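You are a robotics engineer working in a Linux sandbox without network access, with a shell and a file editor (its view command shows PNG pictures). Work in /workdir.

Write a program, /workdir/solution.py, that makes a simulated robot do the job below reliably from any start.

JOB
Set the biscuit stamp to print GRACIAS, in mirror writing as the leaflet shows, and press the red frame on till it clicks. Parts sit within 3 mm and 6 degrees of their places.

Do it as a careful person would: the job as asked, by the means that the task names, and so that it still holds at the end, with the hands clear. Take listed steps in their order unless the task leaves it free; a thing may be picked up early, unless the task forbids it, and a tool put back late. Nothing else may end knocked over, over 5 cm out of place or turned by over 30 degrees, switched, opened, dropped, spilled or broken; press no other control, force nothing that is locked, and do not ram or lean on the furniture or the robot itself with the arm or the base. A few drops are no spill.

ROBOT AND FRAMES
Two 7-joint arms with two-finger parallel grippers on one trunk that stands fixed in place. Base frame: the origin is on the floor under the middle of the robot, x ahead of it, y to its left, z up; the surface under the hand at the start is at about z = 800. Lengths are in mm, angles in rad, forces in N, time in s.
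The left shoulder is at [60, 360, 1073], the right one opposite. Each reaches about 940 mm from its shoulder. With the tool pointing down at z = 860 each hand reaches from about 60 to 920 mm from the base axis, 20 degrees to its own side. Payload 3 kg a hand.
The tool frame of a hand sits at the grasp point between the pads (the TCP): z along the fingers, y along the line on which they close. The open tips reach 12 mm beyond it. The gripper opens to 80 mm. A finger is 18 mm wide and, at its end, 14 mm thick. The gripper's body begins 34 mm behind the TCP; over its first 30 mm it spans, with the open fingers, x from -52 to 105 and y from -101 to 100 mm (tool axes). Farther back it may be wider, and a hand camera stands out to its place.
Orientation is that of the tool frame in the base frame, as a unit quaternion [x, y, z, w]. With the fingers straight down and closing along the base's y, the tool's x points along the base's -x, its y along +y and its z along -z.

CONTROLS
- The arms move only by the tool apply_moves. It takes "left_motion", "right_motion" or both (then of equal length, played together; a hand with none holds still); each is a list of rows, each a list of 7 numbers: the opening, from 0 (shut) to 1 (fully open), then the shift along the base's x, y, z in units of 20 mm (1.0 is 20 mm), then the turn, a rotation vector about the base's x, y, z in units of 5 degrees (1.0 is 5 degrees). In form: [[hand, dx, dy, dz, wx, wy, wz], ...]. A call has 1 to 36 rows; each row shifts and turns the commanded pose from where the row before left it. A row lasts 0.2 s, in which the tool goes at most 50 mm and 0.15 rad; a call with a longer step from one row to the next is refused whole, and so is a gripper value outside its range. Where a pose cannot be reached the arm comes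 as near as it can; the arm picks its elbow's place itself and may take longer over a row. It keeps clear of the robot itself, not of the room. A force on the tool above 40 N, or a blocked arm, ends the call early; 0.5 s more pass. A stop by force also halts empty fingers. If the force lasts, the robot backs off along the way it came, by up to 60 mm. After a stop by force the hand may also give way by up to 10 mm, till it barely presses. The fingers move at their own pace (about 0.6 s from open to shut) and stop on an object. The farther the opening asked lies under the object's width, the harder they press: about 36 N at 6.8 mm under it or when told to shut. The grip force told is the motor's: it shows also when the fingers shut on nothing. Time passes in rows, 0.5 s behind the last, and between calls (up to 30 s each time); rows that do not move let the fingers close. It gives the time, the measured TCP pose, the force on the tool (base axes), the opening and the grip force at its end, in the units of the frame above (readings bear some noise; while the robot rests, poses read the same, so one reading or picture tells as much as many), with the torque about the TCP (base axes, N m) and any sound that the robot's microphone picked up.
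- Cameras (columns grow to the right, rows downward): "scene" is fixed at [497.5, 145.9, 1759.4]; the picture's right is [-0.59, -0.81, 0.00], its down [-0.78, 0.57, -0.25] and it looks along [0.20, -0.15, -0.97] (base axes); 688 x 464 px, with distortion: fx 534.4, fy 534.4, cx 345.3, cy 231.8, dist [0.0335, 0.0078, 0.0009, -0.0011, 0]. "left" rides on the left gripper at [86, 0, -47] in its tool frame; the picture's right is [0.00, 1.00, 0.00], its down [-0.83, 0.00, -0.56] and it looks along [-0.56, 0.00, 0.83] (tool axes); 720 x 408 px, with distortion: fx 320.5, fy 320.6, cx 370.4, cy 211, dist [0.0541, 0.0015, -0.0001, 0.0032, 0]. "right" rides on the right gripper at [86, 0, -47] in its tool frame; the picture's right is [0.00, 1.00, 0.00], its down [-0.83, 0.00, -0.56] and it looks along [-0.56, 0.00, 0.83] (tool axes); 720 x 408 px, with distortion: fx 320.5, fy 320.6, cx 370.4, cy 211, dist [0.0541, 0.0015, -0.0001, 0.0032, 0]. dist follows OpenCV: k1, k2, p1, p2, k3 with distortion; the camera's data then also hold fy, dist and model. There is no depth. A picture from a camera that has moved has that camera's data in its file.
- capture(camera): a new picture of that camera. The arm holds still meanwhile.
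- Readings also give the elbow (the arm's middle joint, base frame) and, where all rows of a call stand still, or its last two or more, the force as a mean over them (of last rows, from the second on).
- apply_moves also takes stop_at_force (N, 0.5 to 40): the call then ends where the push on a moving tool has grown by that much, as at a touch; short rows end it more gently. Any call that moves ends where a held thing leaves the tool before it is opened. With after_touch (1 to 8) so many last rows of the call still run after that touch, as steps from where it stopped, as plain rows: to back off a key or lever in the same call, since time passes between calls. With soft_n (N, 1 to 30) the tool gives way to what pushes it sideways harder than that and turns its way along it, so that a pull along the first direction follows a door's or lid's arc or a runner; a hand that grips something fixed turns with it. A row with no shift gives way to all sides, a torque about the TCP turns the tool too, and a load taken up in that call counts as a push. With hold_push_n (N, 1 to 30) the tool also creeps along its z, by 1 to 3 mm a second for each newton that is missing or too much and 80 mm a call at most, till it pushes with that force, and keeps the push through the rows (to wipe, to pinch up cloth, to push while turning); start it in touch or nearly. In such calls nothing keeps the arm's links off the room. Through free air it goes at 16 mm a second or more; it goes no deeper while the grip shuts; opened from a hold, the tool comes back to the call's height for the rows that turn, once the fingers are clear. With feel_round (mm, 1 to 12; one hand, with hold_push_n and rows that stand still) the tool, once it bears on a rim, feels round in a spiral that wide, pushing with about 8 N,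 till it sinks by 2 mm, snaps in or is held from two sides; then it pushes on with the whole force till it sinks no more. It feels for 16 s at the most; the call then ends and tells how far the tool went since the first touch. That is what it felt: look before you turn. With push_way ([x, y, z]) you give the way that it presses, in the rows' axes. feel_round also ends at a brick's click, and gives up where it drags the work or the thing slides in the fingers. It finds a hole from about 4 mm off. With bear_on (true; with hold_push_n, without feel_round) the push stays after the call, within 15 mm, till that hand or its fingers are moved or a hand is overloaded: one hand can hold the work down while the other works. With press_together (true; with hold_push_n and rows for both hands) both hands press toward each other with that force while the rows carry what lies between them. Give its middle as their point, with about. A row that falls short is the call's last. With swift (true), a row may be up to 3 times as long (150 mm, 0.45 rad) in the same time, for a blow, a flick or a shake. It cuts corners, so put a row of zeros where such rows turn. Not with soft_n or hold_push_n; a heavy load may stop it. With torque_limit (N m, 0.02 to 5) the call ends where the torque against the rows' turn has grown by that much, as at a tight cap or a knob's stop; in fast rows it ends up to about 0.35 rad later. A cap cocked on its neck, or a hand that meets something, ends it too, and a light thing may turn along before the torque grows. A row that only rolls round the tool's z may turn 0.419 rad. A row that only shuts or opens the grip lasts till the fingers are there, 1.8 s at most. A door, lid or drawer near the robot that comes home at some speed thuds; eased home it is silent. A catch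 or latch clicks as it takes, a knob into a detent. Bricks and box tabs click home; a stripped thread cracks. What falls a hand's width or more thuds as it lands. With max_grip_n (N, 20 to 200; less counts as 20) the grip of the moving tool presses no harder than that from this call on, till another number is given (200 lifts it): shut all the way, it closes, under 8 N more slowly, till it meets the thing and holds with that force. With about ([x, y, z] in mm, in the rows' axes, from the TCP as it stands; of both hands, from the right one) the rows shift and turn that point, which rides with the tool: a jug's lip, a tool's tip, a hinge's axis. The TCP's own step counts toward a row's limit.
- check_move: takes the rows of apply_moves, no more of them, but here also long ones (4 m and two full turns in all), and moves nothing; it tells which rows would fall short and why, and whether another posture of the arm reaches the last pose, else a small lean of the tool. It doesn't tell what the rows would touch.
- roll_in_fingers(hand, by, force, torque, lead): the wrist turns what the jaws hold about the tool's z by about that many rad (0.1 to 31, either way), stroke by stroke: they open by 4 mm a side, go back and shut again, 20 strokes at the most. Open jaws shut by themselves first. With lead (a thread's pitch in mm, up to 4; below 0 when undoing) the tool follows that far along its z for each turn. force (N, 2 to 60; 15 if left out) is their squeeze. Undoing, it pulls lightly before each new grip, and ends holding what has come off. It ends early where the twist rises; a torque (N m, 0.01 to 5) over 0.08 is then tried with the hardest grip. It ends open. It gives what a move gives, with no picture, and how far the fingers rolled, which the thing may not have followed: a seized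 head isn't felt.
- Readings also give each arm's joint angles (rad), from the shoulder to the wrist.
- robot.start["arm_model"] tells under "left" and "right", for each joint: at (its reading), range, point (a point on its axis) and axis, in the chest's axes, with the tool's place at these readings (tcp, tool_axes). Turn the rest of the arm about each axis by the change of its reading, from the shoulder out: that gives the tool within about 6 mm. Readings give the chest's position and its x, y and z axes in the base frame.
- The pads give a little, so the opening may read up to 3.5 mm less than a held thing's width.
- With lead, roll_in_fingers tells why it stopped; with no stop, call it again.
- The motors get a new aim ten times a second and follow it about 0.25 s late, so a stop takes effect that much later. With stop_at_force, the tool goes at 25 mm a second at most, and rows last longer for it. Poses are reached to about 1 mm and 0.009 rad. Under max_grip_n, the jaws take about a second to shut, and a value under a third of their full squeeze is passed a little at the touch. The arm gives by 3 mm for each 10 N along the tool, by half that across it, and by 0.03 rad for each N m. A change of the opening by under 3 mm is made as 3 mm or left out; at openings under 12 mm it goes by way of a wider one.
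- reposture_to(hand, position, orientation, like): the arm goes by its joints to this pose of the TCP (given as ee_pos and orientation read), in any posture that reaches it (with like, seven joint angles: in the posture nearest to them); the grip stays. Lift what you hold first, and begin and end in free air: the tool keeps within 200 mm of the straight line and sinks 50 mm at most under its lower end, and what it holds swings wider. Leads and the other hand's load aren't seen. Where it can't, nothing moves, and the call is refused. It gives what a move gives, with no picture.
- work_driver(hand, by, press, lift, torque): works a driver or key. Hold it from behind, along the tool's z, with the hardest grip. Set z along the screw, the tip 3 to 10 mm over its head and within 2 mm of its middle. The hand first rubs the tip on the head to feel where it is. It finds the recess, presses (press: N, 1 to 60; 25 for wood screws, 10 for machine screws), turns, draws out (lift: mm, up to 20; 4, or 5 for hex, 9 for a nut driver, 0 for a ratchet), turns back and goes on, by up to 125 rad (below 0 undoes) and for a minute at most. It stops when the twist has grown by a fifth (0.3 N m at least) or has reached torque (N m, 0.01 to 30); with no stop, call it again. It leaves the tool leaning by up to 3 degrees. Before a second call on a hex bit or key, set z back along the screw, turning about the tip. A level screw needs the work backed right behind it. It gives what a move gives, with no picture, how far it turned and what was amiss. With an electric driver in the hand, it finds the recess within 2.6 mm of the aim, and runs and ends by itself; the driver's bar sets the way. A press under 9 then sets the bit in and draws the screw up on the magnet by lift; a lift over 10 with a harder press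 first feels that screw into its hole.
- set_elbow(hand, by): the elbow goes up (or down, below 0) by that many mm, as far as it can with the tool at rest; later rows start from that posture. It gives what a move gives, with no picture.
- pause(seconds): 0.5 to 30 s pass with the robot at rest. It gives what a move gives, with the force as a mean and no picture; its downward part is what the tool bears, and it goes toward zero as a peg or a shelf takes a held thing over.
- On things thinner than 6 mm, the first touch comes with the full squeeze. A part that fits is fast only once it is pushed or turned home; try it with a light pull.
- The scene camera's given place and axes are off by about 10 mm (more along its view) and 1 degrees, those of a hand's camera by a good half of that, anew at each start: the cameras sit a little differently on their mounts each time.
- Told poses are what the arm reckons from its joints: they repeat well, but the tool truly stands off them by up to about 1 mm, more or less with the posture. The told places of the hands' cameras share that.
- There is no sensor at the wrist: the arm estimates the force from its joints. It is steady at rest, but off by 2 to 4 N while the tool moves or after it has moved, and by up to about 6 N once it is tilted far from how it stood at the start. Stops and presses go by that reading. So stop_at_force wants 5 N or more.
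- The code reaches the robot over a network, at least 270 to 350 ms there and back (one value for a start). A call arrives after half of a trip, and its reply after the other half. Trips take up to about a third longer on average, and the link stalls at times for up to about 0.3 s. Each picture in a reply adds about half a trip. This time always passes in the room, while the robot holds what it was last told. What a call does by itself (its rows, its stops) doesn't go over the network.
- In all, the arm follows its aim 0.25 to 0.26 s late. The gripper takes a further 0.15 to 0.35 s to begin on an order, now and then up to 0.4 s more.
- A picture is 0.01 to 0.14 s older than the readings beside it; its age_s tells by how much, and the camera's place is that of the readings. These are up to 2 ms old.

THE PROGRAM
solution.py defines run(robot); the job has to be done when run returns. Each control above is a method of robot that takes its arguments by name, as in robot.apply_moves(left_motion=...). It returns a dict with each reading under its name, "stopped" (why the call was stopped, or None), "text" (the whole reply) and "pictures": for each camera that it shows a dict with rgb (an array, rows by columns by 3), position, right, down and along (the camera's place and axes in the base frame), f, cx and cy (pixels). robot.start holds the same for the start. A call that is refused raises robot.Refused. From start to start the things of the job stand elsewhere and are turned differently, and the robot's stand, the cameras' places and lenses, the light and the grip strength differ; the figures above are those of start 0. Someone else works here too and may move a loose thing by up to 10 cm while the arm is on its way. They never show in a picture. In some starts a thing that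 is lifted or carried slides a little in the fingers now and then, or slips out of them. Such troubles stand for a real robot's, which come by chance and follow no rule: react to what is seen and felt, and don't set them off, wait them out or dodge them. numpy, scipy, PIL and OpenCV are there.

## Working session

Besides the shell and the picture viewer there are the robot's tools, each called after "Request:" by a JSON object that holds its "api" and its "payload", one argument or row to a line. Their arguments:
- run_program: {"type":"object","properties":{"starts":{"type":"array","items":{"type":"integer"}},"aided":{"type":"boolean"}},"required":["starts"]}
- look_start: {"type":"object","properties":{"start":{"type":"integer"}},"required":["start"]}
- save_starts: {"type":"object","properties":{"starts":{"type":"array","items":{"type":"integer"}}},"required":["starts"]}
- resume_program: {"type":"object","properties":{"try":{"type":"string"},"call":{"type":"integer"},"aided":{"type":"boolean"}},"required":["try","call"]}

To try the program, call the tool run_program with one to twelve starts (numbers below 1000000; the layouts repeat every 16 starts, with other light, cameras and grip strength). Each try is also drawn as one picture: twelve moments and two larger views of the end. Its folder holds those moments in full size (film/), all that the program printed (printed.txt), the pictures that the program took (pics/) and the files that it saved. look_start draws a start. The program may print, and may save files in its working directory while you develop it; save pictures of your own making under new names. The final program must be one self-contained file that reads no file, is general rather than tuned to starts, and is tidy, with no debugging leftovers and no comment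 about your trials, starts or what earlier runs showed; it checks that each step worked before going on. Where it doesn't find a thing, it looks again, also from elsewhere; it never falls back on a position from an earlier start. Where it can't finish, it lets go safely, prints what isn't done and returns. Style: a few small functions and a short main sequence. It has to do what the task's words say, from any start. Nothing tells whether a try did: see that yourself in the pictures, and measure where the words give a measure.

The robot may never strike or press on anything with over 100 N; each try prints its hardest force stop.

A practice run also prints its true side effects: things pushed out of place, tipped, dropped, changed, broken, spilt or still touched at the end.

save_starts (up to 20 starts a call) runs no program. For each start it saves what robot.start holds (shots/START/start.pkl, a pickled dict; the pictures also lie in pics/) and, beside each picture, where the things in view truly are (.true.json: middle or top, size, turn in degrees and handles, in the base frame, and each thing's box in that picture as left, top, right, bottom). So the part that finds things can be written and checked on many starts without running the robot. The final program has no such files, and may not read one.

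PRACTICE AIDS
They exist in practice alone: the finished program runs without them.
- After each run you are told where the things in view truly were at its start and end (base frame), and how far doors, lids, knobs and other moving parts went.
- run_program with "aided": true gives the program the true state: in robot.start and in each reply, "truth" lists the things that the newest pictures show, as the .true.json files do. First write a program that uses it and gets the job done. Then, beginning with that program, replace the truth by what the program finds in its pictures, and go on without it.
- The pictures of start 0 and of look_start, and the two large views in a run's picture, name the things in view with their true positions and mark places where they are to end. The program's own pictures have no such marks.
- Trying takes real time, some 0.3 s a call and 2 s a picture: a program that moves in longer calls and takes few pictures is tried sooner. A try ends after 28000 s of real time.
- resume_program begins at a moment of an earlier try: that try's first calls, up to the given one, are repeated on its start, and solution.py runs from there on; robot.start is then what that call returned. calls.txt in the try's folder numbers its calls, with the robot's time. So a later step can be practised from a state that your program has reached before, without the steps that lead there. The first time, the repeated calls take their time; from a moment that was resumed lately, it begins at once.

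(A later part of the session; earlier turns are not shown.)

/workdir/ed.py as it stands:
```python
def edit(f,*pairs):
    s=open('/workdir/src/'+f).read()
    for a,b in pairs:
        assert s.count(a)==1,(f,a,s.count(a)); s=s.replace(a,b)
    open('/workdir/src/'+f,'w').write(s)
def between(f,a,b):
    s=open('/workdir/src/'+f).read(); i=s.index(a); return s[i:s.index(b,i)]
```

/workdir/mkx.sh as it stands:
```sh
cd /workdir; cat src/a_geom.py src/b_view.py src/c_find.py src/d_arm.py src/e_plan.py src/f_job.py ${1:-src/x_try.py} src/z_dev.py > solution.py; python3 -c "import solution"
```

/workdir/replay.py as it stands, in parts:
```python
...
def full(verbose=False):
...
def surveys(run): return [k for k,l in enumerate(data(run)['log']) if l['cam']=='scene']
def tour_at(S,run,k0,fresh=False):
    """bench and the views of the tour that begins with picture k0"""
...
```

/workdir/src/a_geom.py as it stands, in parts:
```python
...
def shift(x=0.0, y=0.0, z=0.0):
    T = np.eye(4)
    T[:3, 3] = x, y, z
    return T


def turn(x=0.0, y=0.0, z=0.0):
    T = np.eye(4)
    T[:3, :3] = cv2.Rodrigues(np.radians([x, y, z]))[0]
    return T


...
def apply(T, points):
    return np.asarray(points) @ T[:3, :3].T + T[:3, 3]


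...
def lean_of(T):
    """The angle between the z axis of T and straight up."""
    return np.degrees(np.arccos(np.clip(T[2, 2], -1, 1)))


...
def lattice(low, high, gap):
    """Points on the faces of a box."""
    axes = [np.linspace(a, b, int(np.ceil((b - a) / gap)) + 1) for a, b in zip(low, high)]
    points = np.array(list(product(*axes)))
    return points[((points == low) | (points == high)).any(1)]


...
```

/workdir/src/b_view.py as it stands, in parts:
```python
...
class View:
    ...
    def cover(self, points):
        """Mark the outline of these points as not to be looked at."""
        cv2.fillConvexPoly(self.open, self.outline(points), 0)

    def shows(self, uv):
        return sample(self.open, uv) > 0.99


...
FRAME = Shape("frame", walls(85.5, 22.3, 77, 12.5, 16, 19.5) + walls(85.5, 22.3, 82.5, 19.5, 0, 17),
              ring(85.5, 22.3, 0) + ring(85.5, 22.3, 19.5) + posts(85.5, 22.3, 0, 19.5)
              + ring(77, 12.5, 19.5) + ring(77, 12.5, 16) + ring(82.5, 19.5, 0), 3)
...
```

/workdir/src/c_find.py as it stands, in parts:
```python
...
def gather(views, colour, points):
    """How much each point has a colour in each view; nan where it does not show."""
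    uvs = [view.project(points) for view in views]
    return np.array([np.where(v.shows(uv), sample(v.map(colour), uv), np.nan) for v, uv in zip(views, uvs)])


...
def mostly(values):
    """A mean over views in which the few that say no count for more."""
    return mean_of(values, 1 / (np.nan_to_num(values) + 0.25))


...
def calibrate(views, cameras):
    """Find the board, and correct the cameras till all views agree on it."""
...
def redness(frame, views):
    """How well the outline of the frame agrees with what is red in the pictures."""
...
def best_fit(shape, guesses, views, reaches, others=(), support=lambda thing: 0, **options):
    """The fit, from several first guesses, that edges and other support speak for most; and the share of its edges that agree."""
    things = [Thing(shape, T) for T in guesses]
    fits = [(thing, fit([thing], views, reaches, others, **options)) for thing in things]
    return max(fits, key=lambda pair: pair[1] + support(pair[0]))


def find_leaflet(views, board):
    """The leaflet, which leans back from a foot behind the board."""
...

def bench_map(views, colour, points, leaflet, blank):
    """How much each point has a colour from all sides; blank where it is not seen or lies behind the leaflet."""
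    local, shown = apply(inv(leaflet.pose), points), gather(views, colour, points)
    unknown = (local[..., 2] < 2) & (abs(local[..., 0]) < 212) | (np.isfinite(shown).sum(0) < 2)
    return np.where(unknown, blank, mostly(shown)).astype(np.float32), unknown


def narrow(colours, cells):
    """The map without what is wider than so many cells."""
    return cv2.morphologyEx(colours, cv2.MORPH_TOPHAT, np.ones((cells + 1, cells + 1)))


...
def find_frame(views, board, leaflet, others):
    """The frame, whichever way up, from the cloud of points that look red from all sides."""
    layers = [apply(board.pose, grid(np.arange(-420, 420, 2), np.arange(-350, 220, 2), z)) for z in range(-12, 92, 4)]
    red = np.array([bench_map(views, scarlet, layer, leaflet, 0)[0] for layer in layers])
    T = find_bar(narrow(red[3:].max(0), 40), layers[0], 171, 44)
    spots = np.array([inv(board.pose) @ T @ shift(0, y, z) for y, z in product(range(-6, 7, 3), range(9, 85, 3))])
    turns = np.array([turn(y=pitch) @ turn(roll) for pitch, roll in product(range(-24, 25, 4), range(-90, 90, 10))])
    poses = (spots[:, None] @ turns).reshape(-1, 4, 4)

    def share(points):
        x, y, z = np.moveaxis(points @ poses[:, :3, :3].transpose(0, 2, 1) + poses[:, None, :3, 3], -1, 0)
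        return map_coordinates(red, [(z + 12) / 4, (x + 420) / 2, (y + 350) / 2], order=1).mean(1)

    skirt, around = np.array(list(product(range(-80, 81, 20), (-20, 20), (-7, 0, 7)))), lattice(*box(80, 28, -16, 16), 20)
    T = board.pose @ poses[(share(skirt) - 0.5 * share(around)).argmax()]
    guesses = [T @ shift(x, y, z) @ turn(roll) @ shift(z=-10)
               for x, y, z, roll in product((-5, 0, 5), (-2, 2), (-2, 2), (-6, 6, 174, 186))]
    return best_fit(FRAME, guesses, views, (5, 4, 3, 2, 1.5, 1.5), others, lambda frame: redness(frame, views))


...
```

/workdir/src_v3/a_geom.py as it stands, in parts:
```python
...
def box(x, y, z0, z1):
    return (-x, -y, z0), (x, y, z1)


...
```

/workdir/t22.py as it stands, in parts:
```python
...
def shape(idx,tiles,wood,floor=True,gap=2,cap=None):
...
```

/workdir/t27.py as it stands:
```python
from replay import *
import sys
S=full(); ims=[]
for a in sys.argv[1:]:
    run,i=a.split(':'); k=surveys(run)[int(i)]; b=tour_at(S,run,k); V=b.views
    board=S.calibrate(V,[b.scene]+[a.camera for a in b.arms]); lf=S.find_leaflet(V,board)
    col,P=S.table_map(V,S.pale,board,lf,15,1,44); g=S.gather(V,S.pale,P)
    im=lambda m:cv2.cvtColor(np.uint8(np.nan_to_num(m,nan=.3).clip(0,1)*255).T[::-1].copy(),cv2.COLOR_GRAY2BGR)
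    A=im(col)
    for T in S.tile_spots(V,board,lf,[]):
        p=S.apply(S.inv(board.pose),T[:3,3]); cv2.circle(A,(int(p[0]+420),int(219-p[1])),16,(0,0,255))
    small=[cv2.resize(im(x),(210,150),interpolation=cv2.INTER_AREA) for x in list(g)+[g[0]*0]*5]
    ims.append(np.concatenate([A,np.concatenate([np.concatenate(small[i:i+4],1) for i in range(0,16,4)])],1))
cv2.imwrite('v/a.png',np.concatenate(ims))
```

View /workdir/v/a.png

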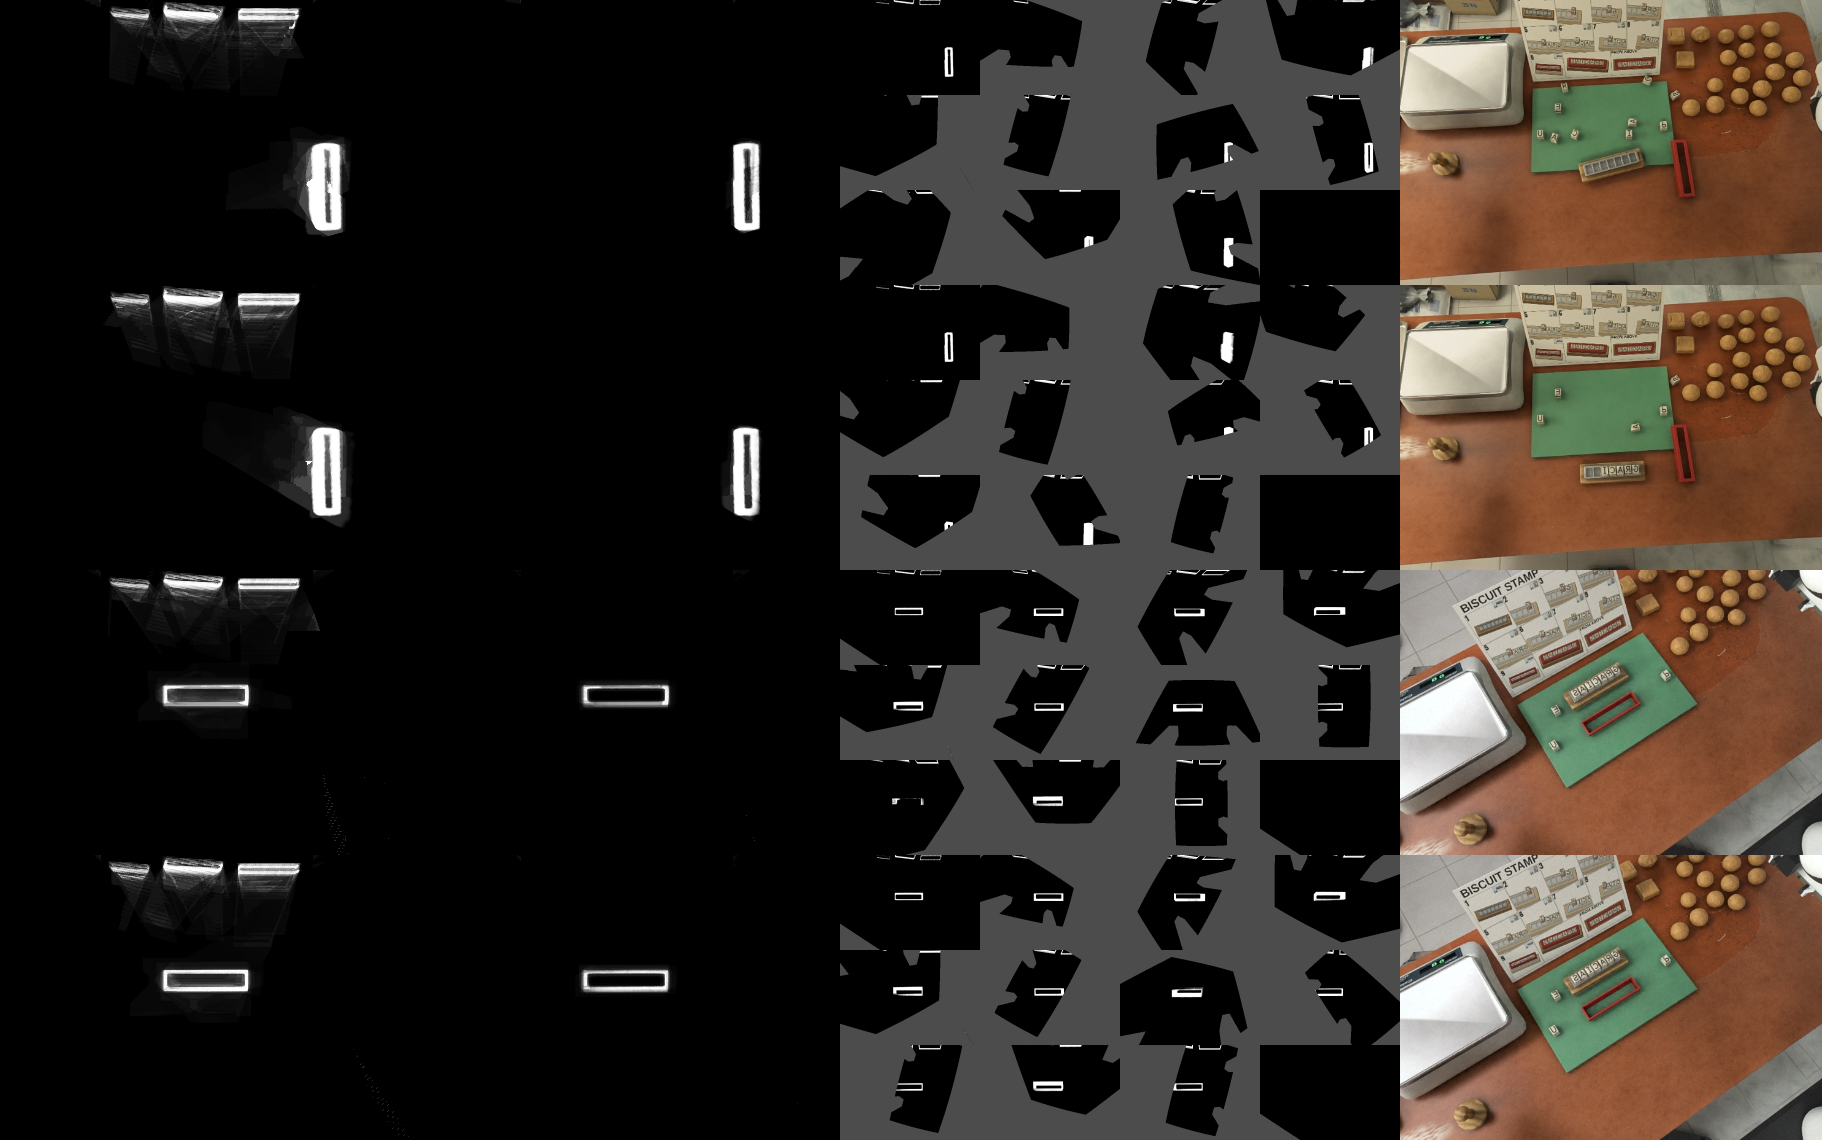

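```bash
cd /workdir && cat > e1.py <<'E'
from ed import *
edit('b_view.py',('''    def shows(self, uv):''','''    def without(self, thing):
        view = copy(self)
        view.open = self.open.copy()
        view.cover(apply(thing.pose, thing.shape.corners))
        return view

    def shows(self, uv):'''))
edit('c_find.py',
(between('c_find.py',"def bench_map(","def narrow("),'''def bench_map(views, colour, points, leaflet, blank):
    """How much each point has a colour from all sides, or blank; and where too few views show it clear of the leaflet."""
    shown = gather([view.without(leaflet) for view in views], colour, points)
    unknown = np.isfinite(shown).sum(0) < 2
    return np.where(unknown, blank, mostly(shown)).astype(np.float32), unknown


'''),
(between('c_find.py',"    T = board.pose @ poses[(share","    return best_fit(FRAME"),'''    scores = share(skirt) - 0.5 * share(around)
    best = {np.where(poses[:, 2, 3] < height, scores, -1).argmax() for height in (5, 14, 26, 90)}
    guesses = [board.pose @ poses[i] @ shift(x, y) @ turn(roll) @ shift(z=-10)
               for i, x, y, roll in product(best, (-4, 4), (-2, 2), (-6, 6, 174, 186))]
'''))
E
python3 e1.py
export OMP_NUM_THREADS=1 OPENBLAS_NUM_THREADS=1; (timeout 570 python3 t29.py 0 > o0.txt 2>&1 &  timeout 570 python3 t29.py 1 > o1.txt 2>&1; wait); cat o0.txt o1.txt;  rm -f v/a.png; python3 t27.py 023_start3:0 023_start13:0
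```

```text
0.71 0.73 
20_start14 0 F 0.48 [-4. 26. 19.] 60.0/12 10s
 
20_start14 1 F 0.49 [-1. 20. 20.] 77.4/12 11s
 0.73 0.63 0.60 0.58 0.62 0.67 0.66 0.63 0.63 0.72 0.60 0.63 0.71 0.70 0.71 0.67 0.72 0.64 0.76 0.73 0.72 0.70 0.70 0.71 0.63 0.58 0.56 0.63 0.63 0.61 
23_start9 2 F 0.62 [-1. -0. -2.] 176.8/180 11s
 0.59 
23_start9 4 F 0.57 [ 1. -0. -2.] 176.3/180 11s
 0.58 0.65 0.57 0.62 0.62 0.59 0.67 0.69 0.76 0.72 0.74 0.57 0.66 0.71 0.74 0.75 0.58 0.71 0.72 0.67 
23_start14 0 F 0.49 [-0. 27. 19.] 59.9/12 10s
 
23_start14 1 F 0.48 [ 3. 20. 21.] 77.4/12 11s
 0.65 0.64 0.65 0.71 0.70 Traceback (most recent call last):
  File "/workdir/t27.py", line 13, in <module>
    ims.append(np.concatenate([A,np.concatenate([np.concatenate(small[i:i+4],1) for i in range(0,16,4)])],1))
               ~~~~~~~~~~~~~~^^^^^^^^^^^^^^^^^^^^^^^^^^^^^^^^^^^^^^^^^^^^^^^^^^^^^^^^^^^^^^^^^^^^^^^^^^^^^^^
ValueError: all the input array dimensions except for the concatenation axis must match exactly, but along dimension 0, the array at index 0 has size 570 and the array at index 1 has size 600
```

```bash
cd /workdir && export OMP_NUM_THREADS=1 OPENBLAS_NUM_THREADS=1; cat > t31.py <<'E'
from replay import *
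S=full(); 
bf=S.best_fit; fb=S.find_bar
for run,i in(('023_start14',0),('023_start14',1)):
    b=tour_at(S,run,surveys(run)[i]); V=b.views; board=S.calibrate(V,[b.scene]+[a.camera for a in b.arms]); lf=S.find_leaflet(V,board)
    tf=[t for t in b.truth if 'frame' in t['name']][0]; print(tf['centre'],tf['yaw'])
    def bar(*a): T=fb(*a); print('bar',T[:3,3],np.degrees(np.arctan2(T[1,0],T[0,0]))); return T
    def best(shape,g,*a,**k):
        for j in range(0,len(g),16):
            t,ag=bf(shape,g[j:j+16],*a,**k); print(S.apply(g[j],(4,2,10))-tf['centre'],S.lean_of(g[j]),'->',S.apply(t.pose,(0,0,10))-tf['centre'],S.lean_of(t.pose),ag,S.redness(t,V))
        return t,ag
    S.find_bar=bar; S.best_fit=best; S.find_frame(V,board,lf,[board,lf]); S.find_bar=fb; S.best_fit=bf
E
python3 t31.py
```

```text
[605.0, -253.0, 817.0] -178.0
bar [ 603.35 -229.27  800.  ] -0.11744744814065017
[-1.67 17.92  6.92] 64.06805296576152 -> [-0.69 23.55 15.57] 63.676033805911054 0.3629242819843342 0.56200486
[-1.65 23.9  15.89] 53.99999999999999 -> [-0.18 26.38 19.09] 59.87078321234376 0.4883177570093458 0.5461706
[-1.68 17.92 -2.08] 64.60909811874463 -> [-2.47 19.61  1.89] 103.50143767168693 0.3584102200141945 0.47386983
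[605.0, -253.0, 817.0] -178.0
bar [ 606.04 -230.11  800.  ] 0.019347671416695657
[ 1.03 28.95  6.8 ] 14.0 -> [-1.53 32.3   9.45] 159.68330148169863 0.35823529411764704 0.41808644
[ 1.03 28.78 -8.18] 35.999999999999986 -> [ 0.4  37.38 -2.89] 158.54596075883356 0.31487695749440714 0.31979164
[ 1.04 20.09 18.95] 74.0 -> [ 3.29 19.42 20.68] 77.32669612814658 0.47401377582968063 0.58885586
[ 1.04 20.09 21.95] 74.0 -> [ 3.35 19.41 20.68] 77.35240821696573 0.4793233082706767 0.58888876
```

```bash
cd /workdir && cat > e1.py <<'E'
from ed import *
edit('c_find.py',("range(-6, 7, 3), range(9, 85, 3)","range(-27, 28, 3), range(9, 85, 3)"),
("""    skirt, around = np.array(list(product(range(-80, 81, 20), (-20, 20), (-7, 0, 7)))), lattice(*box(80, 28, -16, 16), 20)
    scores = share(skirt) - 0.5 * share(around)
""","""    scores = share(lattice(*box(80, 20, -7, 7), 40)) - 0.5 * share(lattice(*box(80, 28, -16, 16), 40))
"""))
E
python3 e1.py; sed -i 's/(210,150)/(200,142)/; s/ims.append(np.concatenate(\[A,/ims.append(np.concatenate([A[:568],/' t27.py
export OMP_NUM_THREADS=1 OPENBLAS_NUM_THREADS=1; (timeout 540 python3 t29.py 0 > o0.txt 2>&1 &  timeout 540 python3 t29.py 1 > o1.txt 2>&1; wait); cat o0.txt o1.txt;  rm -f v/a.png; python3 t27.py 023_start3:0 023_start13:0
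```

```text
0.72 0.73 0.68 0.75 0.73 0.63 0.60 0.58 0.62 0.67 0.66 0.63 0.63 0.72 0.60 0.63 0.71 0.70 0.71 0.67 0.72 0.64 0.76 0.73 0.72 0.70 0.70 0.71 0.63 0.58 0.56 0.63 0.63 0.61 
23_start9 2 F 0.62 [-0. -0. -2.] 176.8/180 11s
 0.59 
23_start9 4 F 0.59 [ 0. -0. -2.] 176.0/180 12s
 
23_start9 5 F 0.58 [-0. -0. -2.] 177.0/180 12s
 0.65 0.57 0.62 0.62 0.59 0.67 0.69 0.76 0.72 0.74 0.57 0.66 0.71 0.74 0.75 0.58 0.71 0.72 0.67 0.66 0.77 0.65 0.64 0.65 0.71 0.70 
```

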